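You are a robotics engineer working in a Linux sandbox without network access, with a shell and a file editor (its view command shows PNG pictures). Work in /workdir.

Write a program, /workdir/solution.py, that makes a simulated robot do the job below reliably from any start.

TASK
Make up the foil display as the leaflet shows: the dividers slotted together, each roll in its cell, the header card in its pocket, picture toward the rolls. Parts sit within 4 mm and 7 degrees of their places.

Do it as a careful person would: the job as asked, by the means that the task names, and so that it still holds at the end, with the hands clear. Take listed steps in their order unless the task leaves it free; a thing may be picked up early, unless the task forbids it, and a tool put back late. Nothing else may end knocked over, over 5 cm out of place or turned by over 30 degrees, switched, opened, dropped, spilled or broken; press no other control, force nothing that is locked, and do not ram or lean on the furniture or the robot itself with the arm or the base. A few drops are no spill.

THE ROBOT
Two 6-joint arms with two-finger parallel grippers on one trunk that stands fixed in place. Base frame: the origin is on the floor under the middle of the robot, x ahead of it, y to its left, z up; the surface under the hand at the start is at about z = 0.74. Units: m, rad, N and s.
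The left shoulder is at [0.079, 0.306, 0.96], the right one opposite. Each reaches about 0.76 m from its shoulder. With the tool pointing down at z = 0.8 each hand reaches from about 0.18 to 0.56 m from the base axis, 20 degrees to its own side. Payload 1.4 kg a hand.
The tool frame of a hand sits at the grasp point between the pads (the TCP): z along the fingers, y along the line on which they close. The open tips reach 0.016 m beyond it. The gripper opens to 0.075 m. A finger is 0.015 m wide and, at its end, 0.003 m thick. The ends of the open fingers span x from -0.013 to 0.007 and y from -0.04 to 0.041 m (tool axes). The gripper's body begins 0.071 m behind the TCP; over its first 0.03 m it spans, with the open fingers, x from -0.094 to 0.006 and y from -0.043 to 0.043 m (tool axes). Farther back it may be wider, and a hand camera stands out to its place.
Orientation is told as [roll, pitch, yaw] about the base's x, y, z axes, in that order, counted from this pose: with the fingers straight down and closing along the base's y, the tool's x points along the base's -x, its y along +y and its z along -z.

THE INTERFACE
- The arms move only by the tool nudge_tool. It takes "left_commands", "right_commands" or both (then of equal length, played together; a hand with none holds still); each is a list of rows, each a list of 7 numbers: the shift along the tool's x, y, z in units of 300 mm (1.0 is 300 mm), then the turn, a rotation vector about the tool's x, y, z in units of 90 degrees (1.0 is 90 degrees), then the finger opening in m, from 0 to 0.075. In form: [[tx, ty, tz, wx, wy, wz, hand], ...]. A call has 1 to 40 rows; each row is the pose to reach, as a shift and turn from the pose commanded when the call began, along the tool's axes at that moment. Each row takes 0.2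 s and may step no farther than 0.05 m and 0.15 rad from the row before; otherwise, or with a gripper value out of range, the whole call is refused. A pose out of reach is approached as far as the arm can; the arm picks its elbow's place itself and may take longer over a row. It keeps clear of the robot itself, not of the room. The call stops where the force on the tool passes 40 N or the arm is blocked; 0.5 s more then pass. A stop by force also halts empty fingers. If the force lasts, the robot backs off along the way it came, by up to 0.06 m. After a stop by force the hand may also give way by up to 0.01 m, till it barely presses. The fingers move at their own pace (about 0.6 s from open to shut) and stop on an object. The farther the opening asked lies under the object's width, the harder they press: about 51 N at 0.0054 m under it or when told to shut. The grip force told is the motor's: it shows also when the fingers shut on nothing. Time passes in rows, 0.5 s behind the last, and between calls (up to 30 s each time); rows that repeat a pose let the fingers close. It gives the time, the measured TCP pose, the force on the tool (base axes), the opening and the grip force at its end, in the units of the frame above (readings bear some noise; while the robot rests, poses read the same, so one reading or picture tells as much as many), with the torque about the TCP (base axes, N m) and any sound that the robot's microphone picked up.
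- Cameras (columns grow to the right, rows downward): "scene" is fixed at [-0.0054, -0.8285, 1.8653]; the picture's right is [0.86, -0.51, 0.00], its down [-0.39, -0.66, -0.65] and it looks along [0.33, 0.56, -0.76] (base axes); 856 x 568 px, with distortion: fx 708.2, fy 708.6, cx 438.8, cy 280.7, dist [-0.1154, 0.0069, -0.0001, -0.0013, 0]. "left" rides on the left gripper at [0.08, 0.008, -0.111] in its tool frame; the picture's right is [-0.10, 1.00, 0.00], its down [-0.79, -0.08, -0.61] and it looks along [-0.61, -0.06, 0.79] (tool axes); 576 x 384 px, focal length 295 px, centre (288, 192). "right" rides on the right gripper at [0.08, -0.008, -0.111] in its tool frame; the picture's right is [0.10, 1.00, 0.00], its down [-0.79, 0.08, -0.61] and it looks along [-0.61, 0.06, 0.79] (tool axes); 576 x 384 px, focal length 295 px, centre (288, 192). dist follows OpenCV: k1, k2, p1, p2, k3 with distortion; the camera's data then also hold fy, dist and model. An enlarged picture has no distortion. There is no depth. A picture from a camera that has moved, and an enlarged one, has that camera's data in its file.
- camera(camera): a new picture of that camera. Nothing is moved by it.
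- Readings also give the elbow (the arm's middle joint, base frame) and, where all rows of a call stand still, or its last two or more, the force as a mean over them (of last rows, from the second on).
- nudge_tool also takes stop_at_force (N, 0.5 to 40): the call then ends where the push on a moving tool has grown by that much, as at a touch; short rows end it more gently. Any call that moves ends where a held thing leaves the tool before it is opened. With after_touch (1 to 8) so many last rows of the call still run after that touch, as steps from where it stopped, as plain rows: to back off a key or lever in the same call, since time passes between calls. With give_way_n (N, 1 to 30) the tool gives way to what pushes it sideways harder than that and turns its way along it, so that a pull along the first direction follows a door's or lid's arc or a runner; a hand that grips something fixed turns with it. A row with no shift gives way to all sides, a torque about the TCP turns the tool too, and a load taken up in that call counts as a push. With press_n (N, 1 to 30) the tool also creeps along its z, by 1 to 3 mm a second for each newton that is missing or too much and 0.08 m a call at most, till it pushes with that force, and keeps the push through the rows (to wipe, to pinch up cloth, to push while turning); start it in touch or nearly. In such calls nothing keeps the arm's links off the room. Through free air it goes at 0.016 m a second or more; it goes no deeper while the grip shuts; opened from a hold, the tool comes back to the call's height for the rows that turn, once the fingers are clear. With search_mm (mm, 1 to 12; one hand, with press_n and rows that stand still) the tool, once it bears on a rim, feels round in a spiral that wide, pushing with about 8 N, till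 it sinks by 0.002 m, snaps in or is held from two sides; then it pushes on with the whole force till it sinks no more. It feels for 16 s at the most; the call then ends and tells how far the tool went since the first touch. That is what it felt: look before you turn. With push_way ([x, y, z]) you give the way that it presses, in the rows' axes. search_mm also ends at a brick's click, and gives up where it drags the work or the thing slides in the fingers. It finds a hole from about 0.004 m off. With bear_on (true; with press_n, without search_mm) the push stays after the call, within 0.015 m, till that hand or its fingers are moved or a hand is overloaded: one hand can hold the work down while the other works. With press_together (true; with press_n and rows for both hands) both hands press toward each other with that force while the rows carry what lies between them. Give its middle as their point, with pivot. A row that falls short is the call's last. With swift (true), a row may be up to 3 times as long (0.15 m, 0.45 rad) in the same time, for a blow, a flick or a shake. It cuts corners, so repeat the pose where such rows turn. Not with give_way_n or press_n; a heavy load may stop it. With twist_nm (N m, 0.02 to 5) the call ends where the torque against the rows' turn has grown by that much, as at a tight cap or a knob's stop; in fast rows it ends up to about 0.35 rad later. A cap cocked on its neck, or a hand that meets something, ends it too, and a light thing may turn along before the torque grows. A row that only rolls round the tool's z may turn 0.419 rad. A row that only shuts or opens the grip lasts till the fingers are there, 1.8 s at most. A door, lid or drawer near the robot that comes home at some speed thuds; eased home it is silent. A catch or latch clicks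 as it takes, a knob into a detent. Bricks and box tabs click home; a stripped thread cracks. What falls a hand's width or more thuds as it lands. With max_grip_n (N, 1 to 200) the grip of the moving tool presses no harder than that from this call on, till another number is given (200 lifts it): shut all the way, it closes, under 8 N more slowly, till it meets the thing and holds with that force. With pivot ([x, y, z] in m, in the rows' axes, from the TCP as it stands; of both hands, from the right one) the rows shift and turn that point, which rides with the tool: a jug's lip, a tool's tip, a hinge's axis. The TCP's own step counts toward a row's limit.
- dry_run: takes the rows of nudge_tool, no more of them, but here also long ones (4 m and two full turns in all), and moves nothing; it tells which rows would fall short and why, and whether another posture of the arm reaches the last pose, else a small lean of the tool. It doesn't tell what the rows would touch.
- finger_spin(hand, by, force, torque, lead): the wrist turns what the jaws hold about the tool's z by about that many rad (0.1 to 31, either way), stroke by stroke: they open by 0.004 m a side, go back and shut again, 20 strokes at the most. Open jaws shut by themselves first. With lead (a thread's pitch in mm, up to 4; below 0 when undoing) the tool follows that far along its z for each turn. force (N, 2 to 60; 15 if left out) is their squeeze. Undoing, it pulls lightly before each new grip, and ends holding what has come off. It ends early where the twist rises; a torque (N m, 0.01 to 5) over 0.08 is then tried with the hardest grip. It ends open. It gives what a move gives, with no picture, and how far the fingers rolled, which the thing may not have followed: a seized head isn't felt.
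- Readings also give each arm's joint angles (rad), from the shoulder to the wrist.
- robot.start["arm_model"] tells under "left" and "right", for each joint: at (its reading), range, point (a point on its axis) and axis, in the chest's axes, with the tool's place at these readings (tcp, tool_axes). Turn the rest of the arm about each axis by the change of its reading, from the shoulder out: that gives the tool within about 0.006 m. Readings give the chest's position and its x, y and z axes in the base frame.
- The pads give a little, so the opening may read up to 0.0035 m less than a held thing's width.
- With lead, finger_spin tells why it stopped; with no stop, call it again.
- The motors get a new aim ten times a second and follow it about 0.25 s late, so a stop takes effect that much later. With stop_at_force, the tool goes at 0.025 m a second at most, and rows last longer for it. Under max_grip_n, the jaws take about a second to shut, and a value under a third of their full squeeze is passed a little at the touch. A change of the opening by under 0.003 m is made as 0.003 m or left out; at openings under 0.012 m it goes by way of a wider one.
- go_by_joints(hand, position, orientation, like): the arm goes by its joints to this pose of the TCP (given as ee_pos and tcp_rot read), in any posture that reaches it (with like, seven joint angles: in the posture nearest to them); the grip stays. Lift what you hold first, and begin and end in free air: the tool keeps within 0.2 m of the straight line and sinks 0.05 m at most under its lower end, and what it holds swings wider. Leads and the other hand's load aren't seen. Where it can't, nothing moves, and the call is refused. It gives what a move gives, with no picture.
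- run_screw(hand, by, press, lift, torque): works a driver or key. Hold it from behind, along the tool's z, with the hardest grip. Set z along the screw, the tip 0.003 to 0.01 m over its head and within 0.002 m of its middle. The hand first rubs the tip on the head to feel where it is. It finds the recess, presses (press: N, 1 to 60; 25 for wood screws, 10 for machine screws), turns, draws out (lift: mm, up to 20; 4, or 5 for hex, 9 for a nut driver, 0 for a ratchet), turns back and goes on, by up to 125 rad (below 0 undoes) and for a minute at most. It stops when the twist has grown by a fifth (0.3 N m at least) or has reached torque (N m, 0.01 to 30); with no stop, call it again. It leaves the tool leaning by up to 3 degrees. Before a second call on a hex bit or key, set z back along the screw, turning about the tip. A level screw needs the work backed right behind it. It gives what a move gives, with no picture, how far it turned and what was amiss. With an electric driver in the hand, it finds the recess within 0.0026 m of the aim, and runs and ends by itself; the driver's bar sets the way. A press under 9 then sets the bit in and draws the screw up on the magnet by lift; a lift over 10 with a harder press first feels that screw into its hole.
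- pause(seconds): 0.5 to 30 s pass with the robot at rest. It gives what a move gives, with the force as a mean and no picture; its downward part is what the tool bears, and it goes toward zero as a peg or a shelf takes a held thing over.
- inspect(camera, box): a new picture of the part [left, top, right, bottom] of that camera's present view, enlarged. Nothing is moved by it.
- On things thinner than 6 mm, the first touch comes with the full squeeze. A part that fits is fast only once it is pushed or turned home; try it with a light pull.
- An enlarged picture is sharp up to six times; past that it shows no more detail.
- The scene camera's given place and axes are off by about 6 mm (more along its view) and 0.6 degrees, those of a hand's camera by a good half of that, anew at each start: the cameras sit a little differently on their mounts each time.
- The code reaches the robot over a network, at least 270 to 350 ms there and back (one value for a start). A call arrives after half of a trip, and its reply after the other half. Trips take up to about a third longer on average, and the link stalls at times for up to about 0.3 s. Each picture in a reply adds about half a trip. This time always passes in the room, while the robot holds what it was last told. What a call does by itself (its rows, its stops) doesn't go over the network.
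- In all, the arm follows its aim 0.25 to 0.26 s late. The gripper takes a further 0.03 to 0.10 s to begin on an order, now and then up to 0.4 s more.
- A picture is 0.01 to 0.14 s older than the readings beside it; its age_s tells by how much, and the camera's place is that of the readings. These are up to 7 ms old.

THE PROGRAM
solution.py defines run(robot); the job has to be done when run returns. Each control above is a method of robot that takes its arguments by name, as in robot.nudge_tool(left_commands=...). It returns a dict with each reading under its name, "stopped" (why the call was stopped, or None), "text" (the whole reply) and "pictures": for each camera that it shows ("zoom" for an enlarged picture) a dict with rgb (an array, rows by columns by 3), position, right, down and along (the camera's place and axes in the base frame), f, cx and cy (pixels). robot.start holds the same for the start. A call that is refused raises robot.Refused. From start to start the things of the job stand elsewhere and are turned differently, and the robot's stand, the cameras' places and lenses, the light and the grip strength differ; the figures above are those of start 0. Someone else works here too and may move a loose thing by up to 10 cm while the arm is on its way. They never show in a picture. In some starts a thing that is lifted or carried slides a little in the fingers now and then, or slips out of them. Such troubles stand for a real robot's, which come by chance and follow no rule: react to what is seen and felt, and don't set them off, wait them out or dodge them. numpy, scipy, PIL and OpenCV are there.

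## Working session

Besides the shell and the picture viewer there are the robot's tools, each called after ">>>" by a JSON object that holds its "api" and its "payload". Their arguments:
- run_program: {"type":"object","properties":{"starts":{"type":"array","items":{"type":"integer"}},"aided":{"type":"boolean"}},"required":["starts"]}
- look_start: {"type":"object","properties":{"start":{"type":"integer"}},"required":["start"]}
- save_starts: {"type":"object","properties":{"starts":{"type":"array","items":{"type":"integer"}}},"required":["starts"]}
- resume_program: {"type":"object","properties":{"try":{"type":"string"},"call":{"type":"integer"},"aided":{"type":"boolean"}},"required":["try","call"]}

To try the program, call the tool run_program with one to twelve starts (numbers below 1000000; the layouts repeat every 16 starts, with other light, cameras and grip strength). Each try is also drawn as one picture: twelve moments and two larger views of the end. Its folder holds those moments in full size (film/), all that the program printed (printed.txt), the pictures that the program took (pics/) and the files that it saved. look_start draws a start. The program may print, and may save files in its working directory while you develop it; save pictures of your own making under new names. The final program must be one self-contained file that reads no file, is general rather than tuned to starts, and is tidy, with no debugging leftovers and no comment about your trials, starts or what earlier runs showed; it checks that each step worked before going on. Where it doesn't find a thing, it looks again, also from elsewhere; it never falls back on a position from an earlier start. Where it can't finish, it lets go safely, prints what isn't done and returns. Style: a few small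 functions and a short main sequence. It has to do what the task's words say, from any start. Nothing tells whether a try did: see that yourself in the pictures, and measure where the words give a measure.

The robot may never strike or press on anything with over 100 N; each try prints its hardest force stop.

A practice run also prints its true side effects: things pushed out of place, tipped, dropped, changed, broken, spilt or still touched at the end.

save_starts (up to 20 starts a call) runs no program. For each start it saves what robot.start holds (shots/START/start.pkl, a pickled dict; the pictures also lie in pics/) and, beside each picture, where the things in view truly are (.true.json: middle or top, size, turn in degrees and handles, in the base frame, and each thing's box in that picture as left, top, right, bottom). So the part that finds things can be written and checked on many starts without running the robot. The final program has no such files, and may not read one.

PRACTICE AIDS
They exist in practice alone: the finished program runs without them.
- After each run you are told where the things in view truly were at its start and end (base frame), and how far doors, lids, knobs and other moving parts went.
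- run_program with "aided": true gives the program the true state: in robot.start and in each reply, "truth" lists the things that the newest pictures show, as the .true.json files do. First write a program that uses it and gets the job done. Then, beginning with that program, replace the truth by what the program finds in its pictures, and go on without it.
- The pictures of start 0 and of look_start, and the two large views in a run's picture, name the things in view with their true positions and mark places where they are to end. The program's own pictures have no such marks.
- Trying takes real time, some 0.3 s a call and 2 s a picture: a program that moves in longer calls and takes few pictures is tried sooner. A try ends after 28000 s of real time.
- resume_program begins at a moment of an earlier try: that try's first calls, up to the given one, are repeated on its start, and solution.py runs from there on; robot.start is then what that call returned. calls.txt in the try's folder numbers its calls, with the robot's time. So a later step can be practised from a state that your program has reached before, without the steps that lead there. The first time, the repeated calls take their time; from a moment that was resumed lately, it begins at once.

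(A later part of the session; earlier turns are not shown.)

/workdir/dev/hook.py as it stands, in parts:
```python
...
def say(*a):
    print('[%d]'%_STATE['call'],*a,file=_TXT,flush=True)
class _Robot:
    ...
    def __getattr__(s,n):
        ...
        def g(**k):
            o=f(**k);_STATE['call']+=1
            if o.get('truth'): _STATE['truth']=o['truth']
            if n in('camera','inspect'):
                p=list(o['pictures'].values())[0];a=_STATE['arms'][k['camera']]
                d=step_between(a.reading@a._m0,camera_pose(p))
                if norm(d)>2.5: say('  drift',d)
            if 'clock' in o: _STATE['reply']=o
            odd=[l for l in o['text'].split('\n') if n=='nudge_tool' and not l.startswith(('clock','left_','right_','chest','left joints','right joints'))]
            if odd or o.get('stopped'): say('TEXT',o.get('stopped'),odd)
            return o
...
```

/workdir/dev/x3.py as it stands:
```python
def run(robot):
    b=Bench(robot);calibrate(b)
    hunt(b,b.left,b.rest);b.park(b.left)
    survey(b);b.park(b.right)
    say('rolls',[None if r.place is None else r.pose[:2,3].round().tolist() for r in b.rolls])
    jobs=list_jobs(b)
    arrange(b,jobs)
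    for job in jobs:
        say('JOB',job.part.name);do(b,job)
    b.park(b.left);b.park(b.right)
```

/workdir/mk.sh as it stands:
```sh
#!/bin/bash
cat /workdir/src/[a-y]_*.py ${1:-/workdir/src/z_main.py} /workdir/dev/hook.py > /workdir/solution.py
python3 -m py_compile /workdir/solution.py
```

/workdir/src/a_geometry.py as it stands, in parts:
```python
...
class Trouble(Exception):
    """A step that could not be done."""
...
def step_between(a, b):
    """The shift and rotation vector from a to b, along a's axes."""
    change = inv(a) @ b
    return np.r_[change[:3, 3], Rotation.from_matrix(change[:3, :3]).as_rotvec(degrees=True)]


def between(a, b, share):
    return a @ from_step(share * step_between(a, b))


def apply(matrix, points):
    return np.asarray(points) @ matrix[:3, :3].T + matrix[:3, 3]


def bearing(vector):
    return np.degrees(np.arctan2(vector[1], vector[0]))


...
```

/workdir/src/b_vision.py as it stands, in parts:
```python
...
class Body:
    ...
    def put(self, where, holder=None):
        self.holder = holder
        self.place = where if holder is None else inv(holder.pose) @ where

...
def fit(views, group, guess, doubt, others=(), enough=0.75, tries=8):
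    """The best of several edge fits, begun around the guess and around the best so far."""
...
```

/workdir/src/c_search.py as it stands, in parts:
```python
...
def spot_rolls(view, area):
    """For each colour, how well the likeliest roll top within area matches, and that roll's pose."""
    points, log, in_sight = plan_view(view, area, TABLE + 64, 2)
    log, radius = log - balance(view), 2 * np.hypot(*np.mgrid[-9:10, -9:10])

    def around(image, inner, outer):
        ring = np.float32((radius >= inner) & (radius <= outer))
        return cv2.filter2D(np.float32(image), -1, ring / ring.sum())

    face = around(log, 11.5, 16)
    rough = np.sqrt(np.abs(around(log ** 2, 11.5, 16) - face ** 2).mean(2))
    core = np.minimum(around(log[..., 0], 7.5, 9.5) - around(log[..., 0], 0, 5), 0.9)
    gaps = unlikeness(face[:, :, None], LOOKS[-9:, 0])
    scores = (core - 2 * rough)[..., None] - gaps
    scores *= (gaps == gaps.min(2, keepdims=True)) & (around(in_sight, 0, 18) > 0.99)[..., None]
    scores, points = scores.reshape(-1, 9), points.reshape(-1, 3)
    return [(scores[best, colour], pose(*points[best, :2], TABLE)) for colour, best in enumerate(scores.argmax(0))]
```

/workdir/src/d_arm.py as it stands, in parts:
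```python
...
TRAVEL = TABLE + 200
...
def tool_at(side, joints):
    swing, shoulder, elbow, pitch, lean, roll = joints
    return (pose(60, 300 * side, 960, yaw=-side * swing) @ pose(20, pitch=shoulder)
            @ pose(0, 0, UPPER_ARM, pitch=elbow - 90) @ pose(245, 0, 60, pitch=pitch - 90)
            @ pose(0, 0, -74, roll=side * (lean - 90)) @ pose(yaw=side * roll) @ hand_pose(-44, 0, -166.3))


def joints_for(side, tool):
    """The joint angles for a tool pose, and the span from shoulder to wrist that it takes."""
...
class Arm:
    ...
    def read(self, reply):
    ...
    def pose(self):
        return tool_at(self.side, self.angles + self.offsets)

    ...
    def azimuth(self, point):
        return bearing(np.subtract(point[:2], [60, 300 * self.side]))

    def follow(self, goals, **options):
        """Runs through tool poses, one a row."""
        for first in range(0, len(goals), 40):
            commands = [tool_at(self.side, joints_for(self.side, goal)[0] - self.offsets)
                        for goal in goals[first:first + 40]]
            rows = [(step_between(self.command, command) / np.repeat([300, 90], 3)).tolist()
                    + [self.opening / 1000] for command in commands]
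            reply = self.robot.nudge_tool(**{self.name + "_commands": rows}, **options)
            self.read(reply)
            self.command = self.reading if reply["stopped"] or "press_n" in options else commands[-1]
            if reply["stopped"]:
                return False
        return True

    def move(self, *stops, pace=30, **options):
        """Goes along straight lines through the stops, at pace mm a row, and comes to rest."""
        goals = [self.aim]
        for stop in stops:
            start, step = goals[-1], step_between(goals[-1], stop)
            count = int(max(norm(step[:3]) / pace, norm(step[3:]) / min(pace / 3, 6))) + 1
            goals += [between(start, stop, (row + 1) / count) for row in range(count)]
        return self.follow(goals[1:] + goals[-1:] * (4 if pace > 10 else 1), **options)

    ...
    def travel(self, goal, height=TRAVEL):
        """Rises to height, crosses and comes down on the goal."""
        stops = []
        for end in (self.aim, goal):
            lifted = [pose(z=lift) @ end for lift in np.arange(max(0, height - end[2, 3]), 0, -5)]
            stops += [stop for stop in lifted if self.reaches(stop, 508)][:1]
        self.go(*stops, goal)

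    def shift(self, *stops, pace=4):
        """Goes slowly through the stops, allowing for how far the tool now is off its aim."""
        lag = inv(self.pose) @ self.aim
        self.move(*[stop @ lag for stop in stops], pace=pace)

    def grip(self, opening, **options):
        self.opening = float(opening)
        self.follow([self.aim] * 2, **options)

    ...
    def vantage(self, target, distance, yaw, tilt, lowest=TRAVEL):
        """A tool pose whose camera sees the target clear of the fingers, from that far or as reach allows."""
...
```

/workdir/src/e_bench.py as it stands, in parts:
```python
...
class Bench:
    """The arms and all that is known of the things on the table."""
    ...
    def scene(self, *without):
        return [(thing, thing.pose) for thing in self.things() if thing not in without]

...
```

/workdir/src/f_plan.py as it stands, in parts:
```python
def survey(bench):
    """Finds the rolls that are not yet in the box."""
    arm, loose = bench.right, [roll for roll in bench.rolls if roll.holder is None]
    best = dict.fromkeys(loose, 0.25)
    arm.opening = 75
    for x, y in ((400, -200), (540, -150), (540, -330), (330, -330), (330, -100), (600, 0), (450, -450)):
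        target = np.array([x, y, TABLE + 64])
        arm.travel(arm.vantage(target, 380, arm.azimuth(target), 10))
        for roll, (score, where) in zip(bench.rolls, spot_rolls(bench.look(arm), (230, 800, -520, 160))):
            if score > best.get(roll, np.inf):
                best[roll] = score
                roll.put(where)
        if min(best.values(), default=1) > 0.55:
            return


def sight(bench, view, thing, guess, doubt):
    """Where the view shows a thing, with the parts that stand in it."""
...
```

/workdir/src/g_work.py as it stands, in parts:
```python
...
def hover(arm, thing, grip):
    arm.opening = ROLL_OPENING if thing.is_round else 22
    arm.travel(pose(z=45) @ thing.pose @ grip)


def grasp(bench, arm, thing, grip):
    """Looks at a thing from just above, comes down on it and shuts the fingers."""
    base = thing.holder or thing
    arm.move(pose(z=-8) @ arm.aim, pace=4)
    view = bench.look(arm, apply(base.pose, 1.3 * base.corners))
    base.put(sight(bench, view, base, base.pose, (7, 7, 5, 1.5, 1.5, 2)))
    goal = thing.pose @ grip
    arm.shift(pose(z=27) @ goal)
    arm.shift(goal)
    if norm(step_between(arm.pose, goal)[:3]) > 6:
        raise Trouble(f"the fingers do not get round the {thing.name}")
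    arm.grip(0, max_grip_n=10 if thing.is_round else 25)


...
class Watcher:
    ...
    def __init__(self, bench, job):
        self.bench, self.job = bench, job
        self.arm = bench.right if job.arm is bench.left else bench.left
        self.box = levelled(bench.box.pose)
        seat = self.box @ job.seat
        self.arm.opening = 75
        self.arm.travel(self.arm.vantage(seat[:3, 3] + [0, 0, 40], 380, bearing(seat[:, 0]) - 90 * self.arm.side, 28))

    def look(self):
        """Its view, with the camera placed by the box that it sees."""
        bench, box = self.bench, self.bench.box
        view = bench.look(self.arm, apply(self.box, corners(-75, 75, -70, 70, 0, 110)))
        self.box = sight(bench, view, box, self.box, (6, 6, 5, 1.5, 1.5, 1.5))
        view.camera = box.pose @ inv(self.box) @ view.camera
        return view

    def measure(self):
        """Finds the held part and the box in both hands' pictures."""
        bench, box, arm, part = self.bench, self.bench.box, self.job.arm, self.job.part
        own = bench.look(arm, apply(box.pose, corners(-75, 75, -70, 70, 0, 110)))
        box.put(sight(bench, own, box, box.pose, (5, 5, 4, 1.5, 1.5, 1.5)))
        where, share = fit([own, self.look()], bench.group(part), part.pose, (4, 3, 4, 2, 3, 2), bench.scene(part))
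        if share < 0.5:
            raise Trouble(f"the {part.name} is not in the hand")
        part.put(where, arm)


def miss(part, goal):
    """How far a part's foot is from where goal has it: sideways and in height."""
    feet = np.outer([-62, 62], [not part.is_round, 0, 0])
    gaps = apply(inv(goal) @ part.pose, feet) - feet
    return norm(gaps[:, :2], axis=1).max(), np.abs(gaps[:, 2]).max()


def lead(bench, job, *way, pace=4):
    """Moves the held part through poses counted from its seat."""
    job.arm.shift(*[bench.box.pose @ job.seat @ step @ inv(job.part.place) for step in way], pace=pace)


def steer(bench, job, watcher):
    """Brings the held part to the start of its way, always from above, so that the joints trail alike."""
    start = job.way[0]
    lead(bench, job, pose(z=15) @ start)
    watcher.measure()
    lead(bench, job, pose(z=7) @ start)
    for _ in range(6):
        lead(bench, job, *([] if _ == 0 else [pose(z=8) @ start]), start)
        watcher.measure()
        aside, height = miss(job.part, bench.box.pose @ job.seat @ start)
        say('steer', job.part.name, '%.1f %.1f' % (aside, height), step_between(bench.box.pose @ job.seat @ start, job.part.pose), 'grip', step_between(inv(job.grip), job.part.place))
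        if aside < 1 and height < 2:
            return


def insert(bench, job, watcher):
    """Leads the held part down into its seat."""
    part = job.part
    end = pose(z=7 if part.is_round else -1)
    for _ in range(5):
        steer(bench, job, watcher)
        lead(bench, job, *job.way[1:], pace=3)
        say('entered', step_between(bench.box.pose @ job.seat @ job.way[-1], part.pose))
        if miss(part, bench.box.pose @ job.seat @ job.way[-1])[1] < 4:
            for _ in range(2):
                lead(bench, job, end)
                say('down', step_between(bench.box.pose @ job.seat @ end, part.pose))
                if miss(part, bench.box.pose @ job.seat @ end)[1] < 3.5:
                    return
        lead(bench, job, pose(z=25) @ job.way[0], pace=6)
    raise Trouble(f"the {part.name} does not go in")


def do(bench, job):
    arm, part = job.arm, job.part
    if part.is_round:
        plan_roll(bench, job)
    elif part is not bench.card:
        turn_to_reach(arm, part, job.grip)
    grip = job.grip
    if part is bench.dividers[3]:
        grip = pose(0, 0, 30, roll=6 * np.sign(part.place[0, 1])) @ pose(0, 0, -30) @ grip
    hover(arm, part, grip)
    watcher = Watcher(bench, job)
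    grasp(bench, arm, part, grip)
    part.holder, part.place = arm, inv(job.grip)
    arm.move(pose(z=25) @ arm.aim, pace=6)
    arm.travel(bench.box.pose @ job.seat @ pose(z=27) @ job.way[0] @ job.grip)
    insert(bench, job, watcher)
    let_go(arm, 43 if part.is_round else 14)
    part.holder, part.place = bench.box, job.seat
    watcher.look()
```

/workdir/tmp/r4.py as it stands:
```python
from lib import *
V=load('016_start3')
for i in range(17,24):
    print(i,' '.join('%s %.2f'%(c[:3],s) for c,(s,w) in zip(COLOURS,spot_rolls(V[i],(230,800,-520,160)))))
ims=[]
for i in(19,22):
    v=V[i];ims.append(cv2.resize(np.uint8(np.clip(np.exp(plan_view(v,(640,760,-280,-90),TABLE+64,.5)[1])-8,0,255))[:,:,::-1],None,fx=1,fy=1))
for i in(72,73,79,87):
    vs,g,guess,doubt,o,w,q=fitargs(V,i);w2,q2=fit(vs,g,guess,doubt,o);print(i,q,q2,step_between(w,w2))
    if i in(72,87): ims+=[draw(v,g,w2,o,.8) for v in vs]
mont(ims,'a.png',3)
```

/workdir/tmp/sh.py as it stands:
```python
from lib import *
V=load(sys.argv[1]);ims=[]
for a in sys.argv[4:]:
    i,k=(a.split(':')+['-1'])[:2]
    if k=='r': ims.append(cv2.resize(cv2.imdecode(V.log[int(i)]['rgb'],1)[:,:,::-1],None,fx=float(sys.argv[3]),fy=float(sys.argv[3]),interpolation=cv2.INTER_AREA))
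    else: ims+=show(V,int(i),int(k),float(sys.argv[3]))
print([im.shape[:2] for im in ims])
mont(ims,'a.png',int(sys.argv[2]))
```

View /workdir/tmp/a.png

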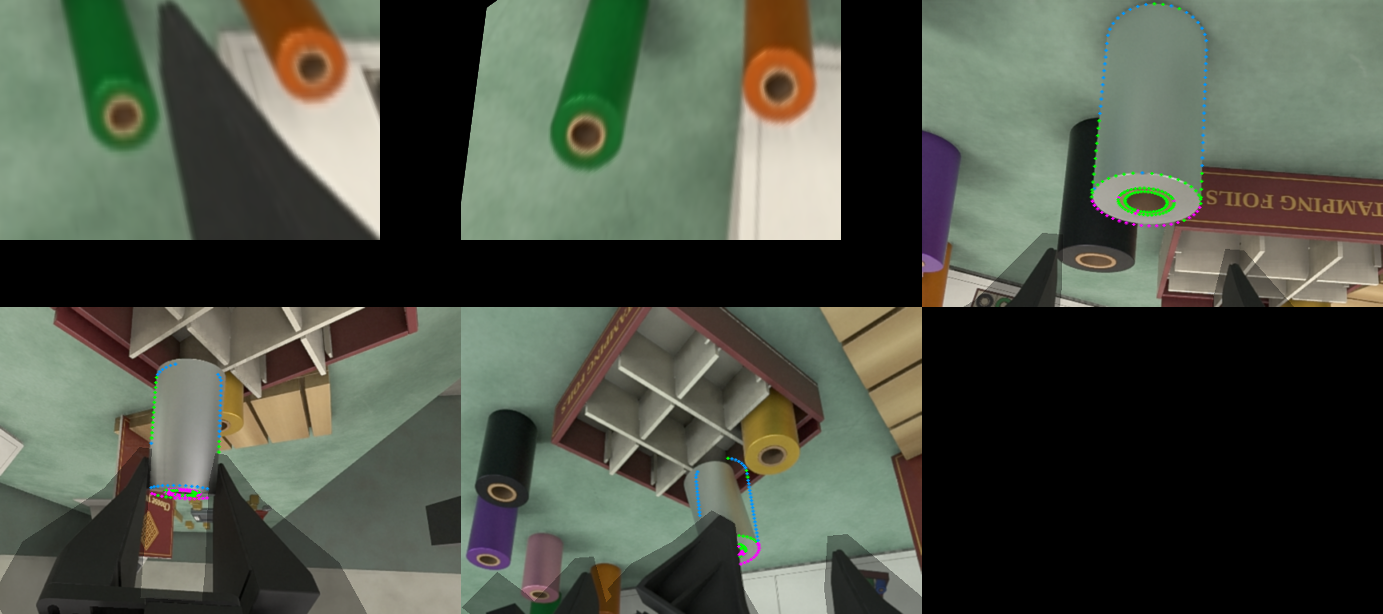

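```bash
cd /workdir && python3 - <<'E'
def sub(f,a,b):
    s=open(f).read();assert s.count(a)==1,(f,a,s.count(a));open(f,'w').write(s.replace(a,b))
f='src/c_search.py'
sub(f,'''    face = around(log, 11.5, 16)
    rough = np.sqrt(np.abs(around(log ** 2, 11.5, 16) - face ** 2).mean(2))
''','''    face, grey = around(log, 12.5, 16), np.log(np.exp(log).mean(2) + 20)
    rough = np.sqrt(np.abs(around(grey ** 2, 12.5, 16) - around(grey, 12.5, 16) ** 2))
''')
sub(f,'(core - 2 * rough)','(core - 3 * rough)')
f='src/d_arm.py'
s=open(f).read()
a=s.index('    def follow(self');b=s.index('    def move(self')
s=s[:a]+'''    def command_for(self, goal):
        return tool_at(self.side, joints_for(self.side, goal)[0] - self.offsets)

    def rows(self, goals):
        steps = [step_between(self.command, self.command_for(goal)) / np.repeat([300, 90], 3) for goal in goals]
        return {self.name + "_commands": [step.tolist() + [self.opening / 1000] for step in steps]}

    def has_room(self, goals):
        return "fall short" not in self.robot.dry_run(**self.rows(goals))["text"]

    def follow(self, goals, **options):
        """Runs through tool poses, one a row; tells whether nothing stopped it."""
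        for first in range(0, len(goals), 40):
            reply = self.robot.nudge_tool(**self.rows(goals[first:first + 40]), **options)
            self.read(reply)
            if reply["stopped"] or "out of reach" in reply["text"]:
                self.command = self.reading
                return False
            self.command = self.command_for(goals[:first + 40][-1])
        return True

'''+s[b:]
s=s.replace("norm(step[3:]) / min(pace / 3, 6))","norm(step[3:]) / min(pace / 2, 6))")
open(f,'w').write(s)
f='src/f_plan.py'
sub(f,'best = dict.fromkeys(loose, 0.25)','best = dict.fromkeys(loose, 0.15)')
sub(f,'default=1) > 0.55','default=1) > 0.45')
f='src/g_work.py'
sub(f,'''    view = bench.look(arm, apply(base.pose, 1.3 * base.corners))
    base.put(sight(bench, view, base, base.pose, (7, 7, 5, 1.5, 1.5, 2)))
    goal = thing.pose @ grip
    arm.shift(pose(z=27) @ goal)
    arm.shift(goal)
''','''    base.put(sight(bench, bench.look(arm), base, base.pose, (7, 7, 4, 1.5, 1.5, 2)))
    goal = thing.pose @ grip
    arm.shift(pose(z=25) @ goal, pace=3)
    arm.shift(goal)
''')
sub(f,'''arm.travel(pose(z=45) @ thing.pose @ grip)''','''arm.travel(pose(z=52) @ thing.pose @ grip, 890 if thing.is_round else TRAVEL)''')
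sub(f,'arm.move(pose(z=-8) @ arm.aim, pace=4)','arm.move(pose(z=-12) @ arm.aim, pace=4)')
s=open(f).read()
a=s.index('        seat = self.box @ job.seat');b=s.index('    def look(self):')
s=s[:a]+'''        seat = self.box @ job.seat
        yaw = bearing(seat[:, 0]) - 90 * self.arm.side
        yaw += np.clip(self.arm.azimuth(seat[:, 3]) - yaw, -15, 15)
        self.arm.opening = 75
        for distance in (430, 470, 510, 550):
            self.arm.travel(self.arm.vantage(seat[:3, 3] + [0, 0, 40], distance, yaw, 28))
            if job.arm.has_room([pose(z=lift) @ seat @ job.grip for lift in (job.way[0][2, 3] + 35, -5)]):
                break

'''+s[b:]
a=s.index('        where, share = fit([own');b=s.index('def miss(')
s=s[:a]+'''        views, held = [own, self.look()], [(part, part.place)]
        where, share = fit(views, held, arm.pose, (3, 1.5, 3, 1.5, 2, 1.5), bench.scene(part), tries=2)
        if share < 0.65:
            where, share = fit(views, held, arm.pose, (7, 2, 7, 2, 12, 2), bench.scene(part), tries=20)
        if share < 0.45:
            raise Trouble(f"the {part.name} is not in the hand")
        part.put(where @ part.place, arm)


'''+s[b:]
a=s.index('def steer');b=s.index('def do(')
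s=s[:a]+'''def steer(bench, job, watcher):
    """Brings the held part to the start of its way, always from above, so that the joints trail alike."""
    start = job.way[0]
    lead(bench, job, pose(z=15) @ start, pace=2)
    watcher.measure()
    lead(bench, job, start, pace=1.5)
    for _ in range(5):
        watcher.measure()
        goal = bench.box.pose @ job.seat @ start
        aside, height = miss(job.part, goal)
        say('steer', job.part.name, '%.1f %.1f' % (aside, height), step_between(goal, job.part.pose), 'grip', step_between(inv(job.grip), job.part.place))
        if aside < 1 and height < 1.6:
            return
        again = between(job.part.pose, goal, 0.75 if aside < 2 else 1) @ inv(job.part.place)
        job.arm.shift(pose(z=14) @ again, again, pace=1.5)


def insert(bench, job, watcher):
    """Leads the held part down into its seat."""
    part = job.part
    end = pose(z=7 if part.is_round else -1)
    for _ in range(5):
        steer(bench, job, watcher)
        lead(bench, job, *job.way[1:], pace=1.5)
        say('entered', step_between(bench.box.pose @ job.seat @ job.way[-1], part.pose))
        if miss(part, bench.box.pose @ job.seat @ job.way[-1])[1] < 4:
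            for _ in range(2):
                lead(bench, job, end, pace=3)
                say('down', step_between(bench.box.pose @ job.seat @ end, part.pose))
                if miss(part, bench.box.pose @ job.seat @ end)[1] < 3.5:
                    return
        job.arm.move(pose(z=20) @ job.arm.pose, bench.box.pose @ job.seat @ pose(z=30) @ job.way[0] @ inv(part.place), pace=6)
    raise Trouble(f"the {part.name} does not go in")


'''+s[b:]
s=s.replace("arm.travel(bench.box.pose @ job.seat @ pose(z=27) @ job.way[0] @ job.grip)","arm.travel(bench.box.pose @ job.seat @ pose(z=30) @ job.way[0] @ job.grip, 890 if part.is_round else TRAVEL)")
s=s.replace("    watcher.look()\n","")
open(f,'w').write(s)
E
cd tmp && python3 r3.py && python3 r4.py | head -7; cd .. && ./mk.sh dev/x3.py
```

```text
129 [(0.05, 'orange', 13), (0.08, 'green', 9), (0.09, 'orange', (14, 1)), (0.1, 'green', 12), (0.19, 'green', (14, 2)), (0.21, 'gold', 14), (0.23, 'orange', 7), (0.26, 'pink', 2), (0.27, 'orange', 2), (0.29, 'black', (14, 1)), (0.3, 'black', 13), (0.32, 'orange', 3), (0.33, 'orange', 1), (0.37, 'purple', (14, 1))]
[(0.81, 'gold', (14, 0), array([ 572., -308.])), (0.51, 'green', (14, 3), array([ 702., -246.])), (0.44, 'purple', (14, 0), array([ 642., -202.])), (0.09, 'gold', 4, array([ 610., -188.])), (0.07, 'gold', 10, array([ 600., -272.])), (0.03, 'gold', (14, 1), array([712., -72.])), (0.01, 'gold', 6, array([ 544., -238.]))]
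17 gol -0.00 sil 0.75 ora 0.13 red 0.79 pin 0.50 pur 0.62 blu 0.77 gre -0.00 bla 0.40
18 gol 0.82 sil -0.00 ora 0.58 red -0.00 pin 0.81 pur 0.75 blu -0.00 gre -0.00 bla 0.64
19 gol 0.82 sil -0.00 ora -0.00 red -0.00 pin 0.69 pur 0.72 blu -0.00 gre -0.00 bla 0.67
20 gol 0.55 sil 0.69 ora -0.00 red 0.72 pin -0.00 pur -0.00 blu -0.00 gre -0.00 bla 0.21
21 gol 0.82 sil 0.77 ora -0.00 red 0.77 pin -0.00 pur -0.00 blu 0.77 gre -0.00 bla -0.00
22 gol -0.00 sil -0.00 ora 0.65 red -0.00 pin 0.81 pur -0.00 blu -0.00 gre 0.47 bla -0.00
23 gol 0.84 sil -0.00 ora 0.37 red 0.14 pin 0.67 pur 0.51 blu -0.00 gre -0.00 bla -0.00
```

>>> {"api": "run_program", "payload": {"starts": [8], "aided": true}}

```text
start 8: the program ran to its end; ended at 524 s after 249 calls; force stops 0; side effects: none; picture: runs/018_start8/film.png
truly, at the start (base frame, m): display box middle [0.451, -0.009, 0.762], turned -104.0 degrees; slotted divider middle [0.281, 0.243, 0.766], turned -93.0 degrees; slotted divider middle [0.326, 0.24, 0.766], turned -93.0 degrees; slotted divider middle [0.371, 0.238, 0.766], turned -93.0 degrees; slotted divider middle [0.416, 0.235, 0.766], turned -93.0 degrees; header card middle [0.458, 0.232, 0.821], turned -93.0 degrees; gold foil roll middle [0.461, -0.341, 0.772], turned -80.0 degrees; silver foil roll middle [0.371, -0.135, 0.772], turned -93.0 degrees; orange foil roll middle [0.541, -0.222, 0.772], turned -111.0 degrees; red foil roll middle [0.34, -0.306, 0.772], turned -107.0 degrees; pink foil roll middle [0.548, -0.145, 0.772], turned -95.0 degrees; purple foil roll middle [0.473, -0.278, 0.772], turned -90.0 degrees; blue foil roll middle [0.296, -0.196, 0.772], turned -102.0 degrees; green foil roll middle [0.539, -0.323,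 0.772], turned -118.0 degrees; black foil roll middle [0.426, -0.164, 0.772], turned -85.0 degrees; slotted rest middle [0.371, 0.238, 0.749], turned -93.0 degrees
truly, at the end (base frame, m): display box middle [0.422, 0.011, 0.762], turned -82.0 degrees; slotted divider middle [0.438, 0.013, 0.764], turned -82.0 degrees; slotted divider middle [0.397, 0.007, 0.764], turned -82.0 degrees; slotted divider middle [0.421, -0.011, 0.764], turned 8.0 degrees; slotted divider middle [0.415, 0.031, 0.764], turned 8.0 degrees; header card middle [0.459, 0.232, 0.821], turned -94.0 degrees; gold foil roll middle [0.453, 0.057, 0.776], turned -22.0 degrees; silver foil roll middle [0.458, 0.018, 0.776], turned -76.0 degrees; orange foil roll middle [0.464, -0.026, 0.776], turned -66.0 degrees; red foil roll middle [0.311, -0.282, 0.758], turned -55.0 degrees; pink foil roll middle [0.548, -0.145, 0.772], turned -95.0 degrees; purple foil roll middle [0.473, -0.278, 0.772], turned -90.0 degrees; blue foil roll middle [0.296, -0.196, 0.772], turned -102.0 degrees; green foil roll middle [0.539, -0.323, 0.772], turned -118.0 degrees; black foil roll middle [0.426, -0.164, 0.772], turned -85.0 degrees; slotted rest middle [0.374, 0.238, 0.749], turned -94.0 degrees
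Traceback (most recent call last):
  File "solution.py", line 1057, in run
    try: _run(_Robot(robot))
         ~~~~^^^^^^^^^^^^^^^
  File "solution.py", line 1008, in run
    say('JOB',job.part.name);do(b,job)
                             ~~^^^^^^^
  File "solution.py", line 997, in do
    insert(bench, job, watcher)
    ~~~~~~^^^^^^^^^^^^^^^^^^^^^
  File "solution.py", line 969, in insert
    steer(bench, job, watcher)
    ~~~~~^^^^^^^^^^^^^^^^^^^^^
  File "solution.py", line 951, in steer
    watcher.measure()
    ~~~~~~~~~~~~~~~^^
  File "solution.py", line 931, in measure
    raise Trouble(f"the {part.name} is not in the hand")
<run_path>.Trouble: the red roll is not in the hand
```

```bash
cd /workdir; cat > tmp/lg.sh <<'E'
#!/bin/bash
sed -n '/calib miss/,$p' /workdir/runs/$1/log.txt | cut -c1-${2:-130} | grep -v '^ ' | grep -v 'fit .*q 0.[789]' | grep -v 'fit .*q 1.0'
E
chmod +x tmp/lg.sh; tmp/lg.sh 018_start8
```

```text
[34] calib miss 2.4 n 14 0.3s box [446.7  -0. ] -12.5
[34]     right [-0.1 -0.   0.1  0.7 -2.2 -0.4] mount [-6.4  2.   6.7] [0.5 0.  0.1]
[34]     left [-1.8  0.2  0.6  3.4  1.3  2.9] mount [-6.6 -1.6  3.6] [0.1 0.2 0.1]
[36] search rest 16 0.50 [408. 248.] -1
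[36] fit rest [16] q 0.27 moved [-3.5  2.1 -0.1  0.5 -2.5  2.2] 0.6s
[36] fit rest [16] q 0.14 moved [ 7.  -6.6  7.8  1.2 -2.8 -0.7] 0.8s
[38] search rest 17 0.60 [356. 252.] -3
[38] fit rest [17] q 0.09 moved [  4.5 -13.9  10.5   1.4  -1.    1.1] 0.8s
[48] rolls [[456.0, -336.0], [362.0, -132.0], [538.0, -218.0], [334.0, -302.0], [544.0, -138.0], [472.0, -272.0], [290.0, -194.0],
[61] JOB divider 1
[77] steer divider 1 0.9 0.4 [ 0.7  0.3  0.3 -0.1 -0.  -0.2] grip [ 1.1 -0.5  0.9 -0.3 -0.4 -0.1]
[78] entered [ 0.9 -0.8 -2.8  0.2  0.1  0.3]
[79] down [-0.3  1.5  1.4 -0.1 -0.5  0.1]
[81] JOB divider 2
[97] steer divider 2 1.9 1.0 [ 0.8 -1.2 -0.7 -0.2 -0.3 -0.5] grip [ 1.  -0.5  2.2 -0.4 -0.3 -0.3]
[100] steer divider 2 1.1 1.9 [-0.3  1.   1.7  0.4  0.2 -0. ] grip [ 1.1 -0.5  2.2 -0.3 -0.3 -0.3]
[103] steer divider 2 1.3 0.4 [-0.6  0.9  0.3  0.2  0.1 -0.2] grip [ 1.1 -0.7  2.3 -0.4 -0.5 -0.5]
[106] steer divider 2 1.4 0.7 [-0.6  1.1 -0.6  0.1  0.2 -0.1] grip [ 0.9 -0.7  1.9 -0.5 -0.4 -0.5]
[109] steer divider 2 1.3 0.4 [-1.1  0.1  0.3 -0.   0.2  0.5] grip [ 1.1 -0.6  2.3 -0.6 -0.3 -0.4]
[111] entered [ 1.  -0.8 -0.8  0.   0.1  0.2]
[112] down [ 0.4  0.5  2.  -0.3 -0.9 -0. ]
[114] JOB divider 3
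[119] fit rest [42] q 0.69 moved [ 0.5  0.4 -0.4  0.  -0.1 -0.1] 1.1s
[130] steer divider 3 3.6 0.4 [-2.9 -1.8 -0.4  0.2  0.1 -0.3] grip [ 0.4 -0.2  0.8 -0.1  0.3 -0.1]
[133] steer divider 3 1.0 0.4 [ 0.9 -0.3 -0.1 -0.1 -0.2  0.1] grip [ 0.7 -0.5  1.5 -0.3  0.2 -0.2]
[134] entered [ 2.   1.8 -0.9  0.2  0.1  0.1]
[135] down [ 0.7 -0.9  2.  -0.1 -0.9  0.5]
[137] JOB divider 4
[153] steer divider 4 0.8 1.1 [-0.4  0.5 -0.8  0.3 -0.3 -0.2] grip [ 0.6 -0.4 -1.5 -0.3 -0.8 -0.2]
[154] entered [ 1.2  0.7 -0.4  0.3 -0.1  0. ]
[155] down [-1.1 -1.5  1.2 -0.2 -0.6  0.4]
[157] JOB gold roll
[173] steer gold roll 1.3 3.1 [ 0.9  0.9  3.1  0.4 -0.7  0.1] grip [-2.1  0.1  2.7  0.1 -0.3 -0. ]
[176] steer gold roll 1.1 1.1 [ 0.6  1.   1.1  0.6 -1.1  0.1] grip [-1.9  0.3  2.9  0.2 -0.7  0. ]
[179] steer gold roll 1.9 4.8 [ 1.8  0.7  4.8  0.8 -0.6  0.3] grip [-2.   0.4  2.9  0.3 -0.7  0. ]
[182] steer gold roll 0.7 0.7 [ 0.6 -0.3  0.7  0.1  0.   0.2] grip [-2.   0.4  2.8  0.3 -0.6  0. ]
[183] entered [ 0.1 -0.3  0.6  0.1  0.   0.2]
[184] down [-0.9 -0.3 -0.2 -0.2 -0.1  0.1]
[186] JOB silver roll
[202] steer silver roll 1.6 0.2 [ 1.6  0.2 -0.2  0.2 -1.7  0.2] grip [ 1.6  0.2  0.1  0.2 -2.4  0. ]
[205] steer silver roll 2.2 1.7 [ 1.1  1.9  1.7  0.4 -1.4  0.4] grip [ 1.8  0.1  0.4  0.1 -3.2  0. ]
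[208] steer silver roll 1.1 0.5 [ 0.9  0.8 -0.5  0.3 -0.3  0.3] grip [ 2.   0.2  0.5  0.1 -3.4  0. ]
[211] steer silver roll 0.8 1.1 [-0.2  0.8 -1.1  0.2 -0.   0.4] grip [ 1.9  0.1  0.6  0.1 -3.4  0. ]
[212] entered [-0.3 -0.5  0.7 -0.1  0.1  0.4]
[213] down [ 1.6 -0.4 -0.3 -0.1 -0.1 -0.2]
[215] JOB orange roll
[231] steer orange roll 0.2 0.1 [-0.1  0.1 -0.1  0.1 -0.3  0.2] grip [-3.4  0.2  2.4  0.  -0.3  0. ]
[232] entered [ 1.4 -0.2  1.8  0.1 -0.4  0.2]
[233] down [ 0.8  1.  -0.5  0.2  0.1  0.2]
[235] JOB red roll
[245] TEXT stopped in row 8 (right hand): the held thing left the tool; the commanded pose is now the measured one ['stopped in ro
[245]   mv r 21 to [403.6  55.8 884.1] miss [ -41.1 -222.5    6.4] dj [-21.6 -37.2  52.7 -16.5   4.1  11.3] span 464 F [-1.4 -0.4 
[249] fit red roll [82, 83] q 0.14 moved [ 3.9 -0.3 -0.8  0.4  1.2 -0.1] 0.1s
[249] fit red roll [82, 83] q 0.22 moved [ 2.9  0.2 -0.5  0.3  2.8 -0.1] 1.0s
[249] Traceback (most recent call last):
<run_path>.Trouble: the red roll is not in the hand
```

```bash
cd /workdir && grep -n '^\[2[34]' runs/018_start8/log.txt | cut -c1-400 | tail -14; sed -n '236,249p' runs/018_start8/calls.txt; cd tmp; python3 sh.py 018_start8 3 0.8 81 78:1 82:r 83:r 73
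```

```text
149:[231] fit box [80] q 0.93 moved [ 0.   0.2 -0.1  0.  -0.   0. ] 0.2s
150:[231] fit orange roll [79, 80] q 0.86 moved [ 0.1 -0.  -0.1 -0.  -0.2  0. ] 0.1s
151:[231] steer orange roll 0.2 0.1 [-0.1  0.1 -0.1  0.1 -0.3  0.2] grip [-3.4  0.2  2.4  0.  -0.3  0. ]
152:[232] entered [ 1.4 -0.2  1.8  0.1 -0.4  0.2]
153:[233] down [ 0.8  1.  -0.5  0.2  0.1  0.2]
154:[235] JOB red roll
155:[240] fit red roll [81] q 1.00 moved [ 4.8  0.3 -1.4 -0.  -0.1  0. ] 0.0s
156:[245] TEXT stopped in row 8 (right hand): the held thing left the tool; the commanded pose is now the measured one ['stopped in row 8 (right hand): the held thing left the tool; the commanded pose is now the measured one']
157:[245]   mv r 21 to [403.6  55.8 884.1] miss [ -41.1 -222.5    6.4] dj [-21.6 -37.2  52.7 -16.5   4.1  11.3] span 464 F [-1.4 -0.4 -0.1] w 21.3 j [45.8 43.9 65.5 50.  89.1 -7.3]
158:[248] fit box [82] q 0.88 moved [ 0.4  0.7  0.8  0.2 -0.1 -0. ] 0.1s
159:[249] fit box [83] q 0.94 moved [ 0.6 -0.8  1.1 -0.1  0.  -0.1] 0.2s
160:[249] fit red roll [82, 83] q 0.14 moved [ 3.9 -0.3 -0.8  0.4  1.2 -0.1] 0.1s
161:[249] fit red roll [82, 83] q 0.22 moved [ 2.9  0.2 -0.5  0.3  2.8 -0.1] 1.0s
162:[249] Traceback (most recent call last):
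236 499.4 s nudge_tool
237 501.8 s nudge_tool
238 502.1 s dry_run
239 503.9 s nudge_tool
240 504.2 s camera
241 506.8 s nudge_tool
242 509.2 s nudge_tool
243 512.3 s nudge_tool
244 514.3 s nudge_tool
245 516.8 s nudge_tool
246 520.0 s nudge_tool
247 522.8 s nudge_tool
248 523.1 s inspect
249 523.6 s inspectTraceback (most recent call last):
  File "/workdir/tmp/sh.py", line 6, in <module>
    else: ims+=show(V,int(i),int(k),float(sys.argv[3]))
               ~~~~^^^^^^^^^^^^^^^^^^^^^^^^^^^^^^^^^^^^
  File "/workdir/tmp/lib.py", line 30, in show
    vs,g,guess,doubt,o,w,q=fitargs(V,i,k);ims=[]
                           ~~~~~~~^^^^^^^
  File "/workdir/tmp/lib.py", line 25, in fitargs
    f=V.log[i]['fits'][k];vs=[]
      ~~~~~~~~~~~~~~~~^^^
IndexError: list index out of range
```

View /workdir/tmp/a.png

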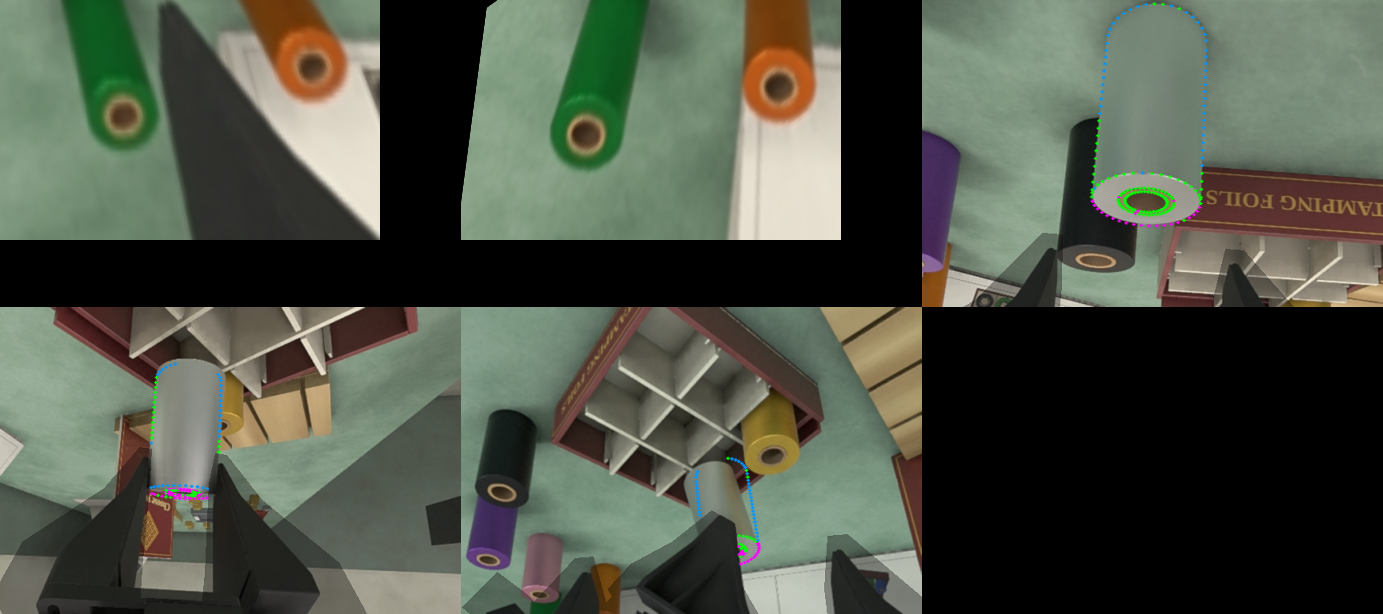

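```bash
cd /workdir/tmp; python3 sh.py 018_start8 3 0.8 81 79:1 82:r 83:r 73:r
```

```text
[(307, 461), (307, 461), (307, 461), (307, 461), (307, 461), (307, 461)]
```

View /workdir/tmp/a.png

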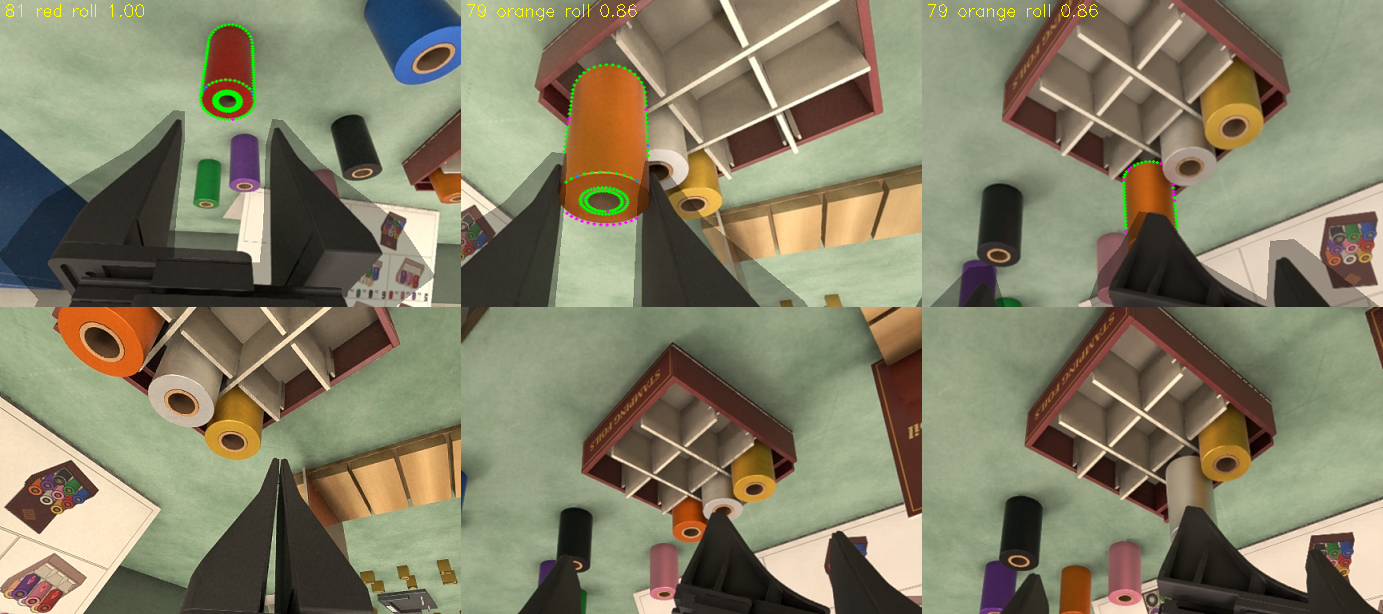

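```bash
cd /workdir && cat > dev/x5.py <<'E'
DEEPER,FORCE=DD,FF
def run(robot):
    st=dict(robot.start);st['pictures']={n:robot.camera(camera=n)['pictures'][n] for n in('left','right')};robot.start=st
    b=Bench(robot);R=b.right;R.opening=54
    def tr():
        b.look(R)
        return [(t['centre'],t['tilt']) for t in _STATE['truth'] if t['name'].startswith('red')]
    R.move(pose(z=-DEEPER)@R.aim,pace=4);R.grip(0,max_grip_n=FORCE);home=R.aim
    print('w',R.width,_STATE['reply']['right_grasp_force'],R.pose[:3,3],tr())
    for k in range(6):
        R.move(pose(z=25)@R.aim,pace=6)
        for goal in(pose(20,120,95)@home,pose(z=30)@home):
            ok=R.move(pose(z=90)@home,goal)
            print(k,ok,'t',_STATE['reply']['clock'],'w %.1f'%R.width,R.pose[:3,3],tr())
            if not ok: return
        R.move(home,pace=5);R.grip(54);R.grip(0)
E
sed 's/=DD,FF/=14,22/' dev/x5.py > dev/x5a.py; ./mk.sh dev/x5a.py
```

```text
(no output)
```

>>> {"api": "resume_program", "payload": {"try": "018_start8", "call": 242, "aided": true}}

```text
start 8: the program ran to its end; ended at 510 s after 1 calls; force stops 0; side effects: none; picture: runs/019_start8/film.png
truly, at the start (base frame, m): display box middle [0.451, -0.009, 0.762], turned -104.0 degrees; slotted divider middle [0.281, 0.243, 0.766], turned -93.0 degrees; slotted divider middle [0.326, 0.24, 0.766], turned -93.0 degrees; slotted divider middle [0.371, 0.238, 0.766], turned -93.0 degrees; slotted divider middle [0.416, 0.235, 0.766], turned -93.0 degrees; header card middle [0.458, 0.232, 0.821], turned -93.0 degrees; gold foil roll middle [0.461, -0.341, 0.772], turned -80.0 degrees; silver foil roll middle [0.371, -0.135, 0.772], turned -93.0 degrees; orange foil roll middle [0.541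, -0.222, 0.772], turned -111.0 degrees; red foil roll middle [0.34, -0.306, 0.772], turned -107.0 degrees; pink foil roll middle [0.548, -0.145, 0.772], turned -95.0 degrees; purple foil roll middle [0.473, -0.278, 0.772], turned -90.0 degrees; blue foil roll middle [0.296, -0.196, 0.772], turned -102.0 degrees; green foil roll middle [0.539, -0.323, 0.772], turned -118.0 degrees; black foil roll middle [0.426, -0.164, 0.772], turned -85.0 degrees; slotted rest middle [0.371, 0.238, 0.749], turned -93.0 degrees
truly, at the end (base frame, m): display box middle [0.422, 0.011, 0.762], turned -82.0 degrees; slotted divider middle [0.438, 0.013, 0.764], turned -82.0 degrees; slotted divider middle [0.397, 0.007, 0.764], turned -82.0 degrees; slotted divider middle [0.421, -0.011, 0.764], turned 8.0 degrees; slotted divider middle [0.415, 0.031, 0.764], turned 8.0 degrees; header card middle [0.459, 0.232, 0.821], turned -94.0 degrees; gold foil roll middle [0.453, 0.057, 0.776], turned -22.0 degrees; silver foil roll middle [0.458, 0.018, 0.776], turned -76.0 degrees; orange foil roll middle [0.464, -0.026, 0.776], turned -66.0 degrees; red foil roll middle [0.34, -0.306, 0.772], turned -107.0 degrees; pink foil roll middle [0.548, -0.145, 0.772], turned -95.0 degrees; purple foil roll middle [0.473, -0.278, 0.772], turned -90.0 degrees; blue foil roll middle [0.296, -0.196, 0.772], turned -102.0 degrees; green foil roll middle [0.539, -0.323, 0.772], turned -118.0 degrees; black foil roll middle [0.426, -0.164, 0.772], turned -85.0 degrees; slotted rest middle [0.374, 0.238, 0.749], turned -94.0 degrees
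Traceback (most recent call last):
  File "solution.py", line 1063, in run
    try: _run(_Robot(robot))
         ~~~~^^^^^^^^^^^^^^^
  File "solution.py", line 1002, in run
    st=dict(robot.start);st['pictures']={n:robot.camera(camera=n)['pictures'][n] for n in('left','right')};robot.start=st
                                           ~~~~~~~~~~~~^^^^^^^^^^
  File "solution.py", line 1031, in g
    p=list(o['pictures'].values())[0];a=_STATE['arms'][k['camera']]
                                        ~~~~~~^^^^^^^^
KeyError: 'arms'
```

```bash
cd /workdir; sed -i "s/if n in('camera','inspect'):/if n in('camera','inspect') and 'arms' in _STATE:/" dev/hook.py; ./mk.sh dev/x5a.py
```

```text
(no output)
```

>>> {"api": "resume_program", "payload": {"try": "018_start8", "call": 242, "aided": true}}

```text
start 8: the program ran to its end; ended at 606 s after 53 calls; force stops 0; side effects: display red is still touched; picture: runs/020_start8/film.png
truly, at the start (base frame, m): display box middle [0.451, -0.009, 0.762], turned -104.0 degrees; slotted divider middle [0.281, 0.243, 0.766], turned -93.0 degrees; slotted divider middle [0.326, 0.24, 0.766], turned -93.0 degrees; slotted divider middle [0.371, 0.238, 0.766], turned -93.0 degrees; slotted divider middle [0.416, 0.235, 0.766], turned -93.0 degrees; header card middle [0.458, 0.232, 0.821], turned -93.0 degrees; gold foil roll middle [0.461, -0.341, 0.772], turned -80.0 degrees; silver foil roll middle [0.371, -0.135, 0.772], turned -93.0 degrees; orange foil roll middle [0.541, -0.222, 0.772], turned -111.0 degrees; red foil roll middle [0.34, -0.306, 0.772], turned -107.0 degrees; pink foil roll middle [0.548, -0.145, 0.772], turned -95.0 degrees; purple foil roll middle [0.473, -0.278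, 0.772], turned -90.0 degrees; blue foil roll middle [0.296, -0.196, 0.772], turned -102.0 degrees; green foil roll middle [0.539, -0.323, 0.772], turned -118.0 degrees; black foil roll middle [0.426, -0.164, 0.772], turned -85.0 degrees; slotted rest middle [0.371, 0.238, 0.749], turned -93.0 degrees
truly, at the end (base frame, m): display box middle [0.422, 0.011, 0.762], turned -82.0 degrees; slotted divider middle [0.438, 0.013, 0.764], turned -82.0 degrees; slotted divider middle [0.397, 0.007, 0.764], turned -82.0 degrees; slotted divider middle [0.421, -0.011, 0.764], turned 8.0 degrees; slotted divider middle [0.415, 0.031, 0.764], turned 8.0 degrees; header card middle [0.459, 0.232, 0.821], turned -94.0 degrees; gold foil roll middle [0.453, 0.057, 0.776], turned -22.0 degrees; silver foil roll middle [0.458, 0.018, 0.776], turned -76.0 degrees; orange foil roll middle [0.464, -0.026, 0.776], turned -66.0 degrees; red foil roll middle [0.336, -0.309, 0.772], turned -108.0 degrees; pink foil roll middle [0.548, -0.145, 0.772], turned -95.0 degrees; purple foil roll middle [0.473, -0.278, 0.772], turned -90.0 degrees; blue foil roll middle [0.296, -0.196, 0.772], turned -102.0 degrees; green foil roll middle [0.539, -0.323, 0.772], turned -118.0 degrees; black foil roll middle [0.426, -0.164, 0.772], turned -85.0 degrees; slotted rest middle [0.374, 0.238, 0.749], turned -94.0 degrees
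w 35.0 20.3 [ 336.3 -307.7  790.7] [([0.34, -0.307, 0.772], 0)]
0 True t 520.0 w 35.0 [ 359.2 -187.5  885.7] [([0.361, -0.188, 0.866], 0)]
0 True t 523.6 w 35.0 [ 335.3 -308.8  821. ] [([0.339, -0.309, 0.802], 0)]
1 True t 535.1 w 35.0 [ 359.1 -187.7  885.9] [([0.359, -0.188, 0.866], 1)]
1 True t 538.7 w 35.0 [ 336.2 -308.5  821.8] [([0.338, -0.309, 0.803], 0)]
2 True t 550.4 w 35.0 [ 359.6 -188.   885.5] [([0.359, -0.189, 0.865], 0)]
2 True t 554.1 w 35.0 [ 336.4 -309.1  821.8] [([0.338, -0.309, 0.803], 0)]
3 True t 565.5 w 35.0 [ 359.2 -188.   885.2] [([0.358, -0.189, 0.865], 1)]
3 True t 569.2 w 35.0 [ 335.5 -309.3  820.5] [([0.336, -0.309, 0.801], 0)]
4 True t 580.6 w 35.0 [ 359.1 -188.1  885.9] [([0.358, -0.189, 0.866], 1)]
4 True t 584.3 w 35.0 [ 335.6 -308.8  822.1] [([0.336, -0.309, 0.803], 0)]
5 True t 595.8 w 35.0 [ 358.  -188.4  884.8] [([0.355, -0.189, 0.865], 0)]
5 True t 599.4 w 35.0 [ 335.4 -309.5  821. ] [([0.334, -0.309, 0.802], 0)]
```

```bash
cd /workdir; sed 's/=DD,FF/=0,10/' dev/x5.py > dev/x5a.py; ./mk.sh dev/x5a.py
```

```text
(no output)
```

>>> {"api": "resume_program", "payload": {"try": "018_start8", "call": 242, "aided": true}}

```text
start 8: the program ran to its end; ended at 521 s after 8 calls; force stops 0; side effects: none; picture: runs/021_start8/film.png
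truly, at the start (base frame, m): display box middle [0.451, -0.009, 0.762], turned -104.0 degrees; slotted divider middle [0.281, 0.243, 0.766], turned -93.0 degrees; slotted divider middle [0.326, 0.24, 0.766], turned -93.0 degrees; slotted divider middle [0.371, 0.238, 0.766], turned -93.0 degrees; slotted divider middle [0.416, 0.235, 0.766], turned -93.0 degrees; header card middle [0.458, 0.232, 0.821], turned -93.0 degrees; gold foil roll middle [0.461, -0.341, 0.772], turned -80.0 degrees; silver foil roll middle [0.371, -0.135, 0.772], turned -93.0 degrees; orange foil roll middle [0.541, -0.222, 0.772], turned -111.0 degrees; red foil roll middle [0.34, -0.306, 0.772], turned -107.0 degrees; pink foil roll middle [0.548, -0.145, 0.772], turned -95.0 degrees; purple foil roll middle [0.473, -0.278, 0.772], turned -90.0 degrees; blue foil roll middle [0.296, -0.196, 0.772], turned -102.0 degrees; green foil roll middle [0.539, -0.323, 0.772], turned -118.0 degrees; black foil roll middle [0.426, -0.164, 0.772], turned -85.0 degrees; slotted rest middle [0.371, 0.238, 0.749], turned -93.0 degrees
truly, at the end (base frame, m): display box middle [0.422, 0.011, 0.762], turned -82.0 degrees; slotted divider middle [0.438, 0.013, 0.764], turned -82.0 degrees; slotted divider middle [0.397, 0.007, 0.764], turned -82.0 degrees; slotted divider middle [0.421, -0.011, 0.764], turned 8.0 degrees; slotted divider middle [0.415, 0.031, 0.764], turned 8.0 degrees; header card middle [0.459, 0.232, 0.821], turned -94.0 degrees; gold foil roll middle [0.453, 0.057, 0.776], turned -22.0 degrees; silver foil roll middle [0.458, 0.018, 0.776], turned -76.0 degrees; orange foil roll middle [0.464, -0.026, 0.776], turned -66.0 degrees; red foil roll middle [0.345, -0.136, 0.758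], turned -178.0 degrees; pink foil roll middle [0.548, -0.145, 0.772], turned -95.0 degrees; purple foil roll middle [0.473, -0.278, 0.772], turned -90.0 degrees; blue foil roll middle [0.296, -0.196, 0.772], turned -102.0 degrees; green foil roll middle [0.539, -0.323, 0.772], turned -118.0 degrees; black foil roll middle [0.426, -0.164, 0.772], turned -85.0 degrees; slotted rest middle [0.374, 0.238, 0.749], turned -94.0 degrees
w 35.3 10.1 [ 336.2 -307.5  804.4] [([0.34, -0.307, 0.772], 0)]
0 False t 520.0 w 19.2 [ 360.  -187.7  899.8] [([0.345, -0.136, 0.758], 90)]
```

```bash
cd /workdir && sed -i 's/range(6)/range(2)/' dev/x5.py; sed 's/=DD,FF/=14,10/' dev/x5.py > dev/x5a.py; ./mk.sh dev/x5a.py
```

```text
(no output)
```

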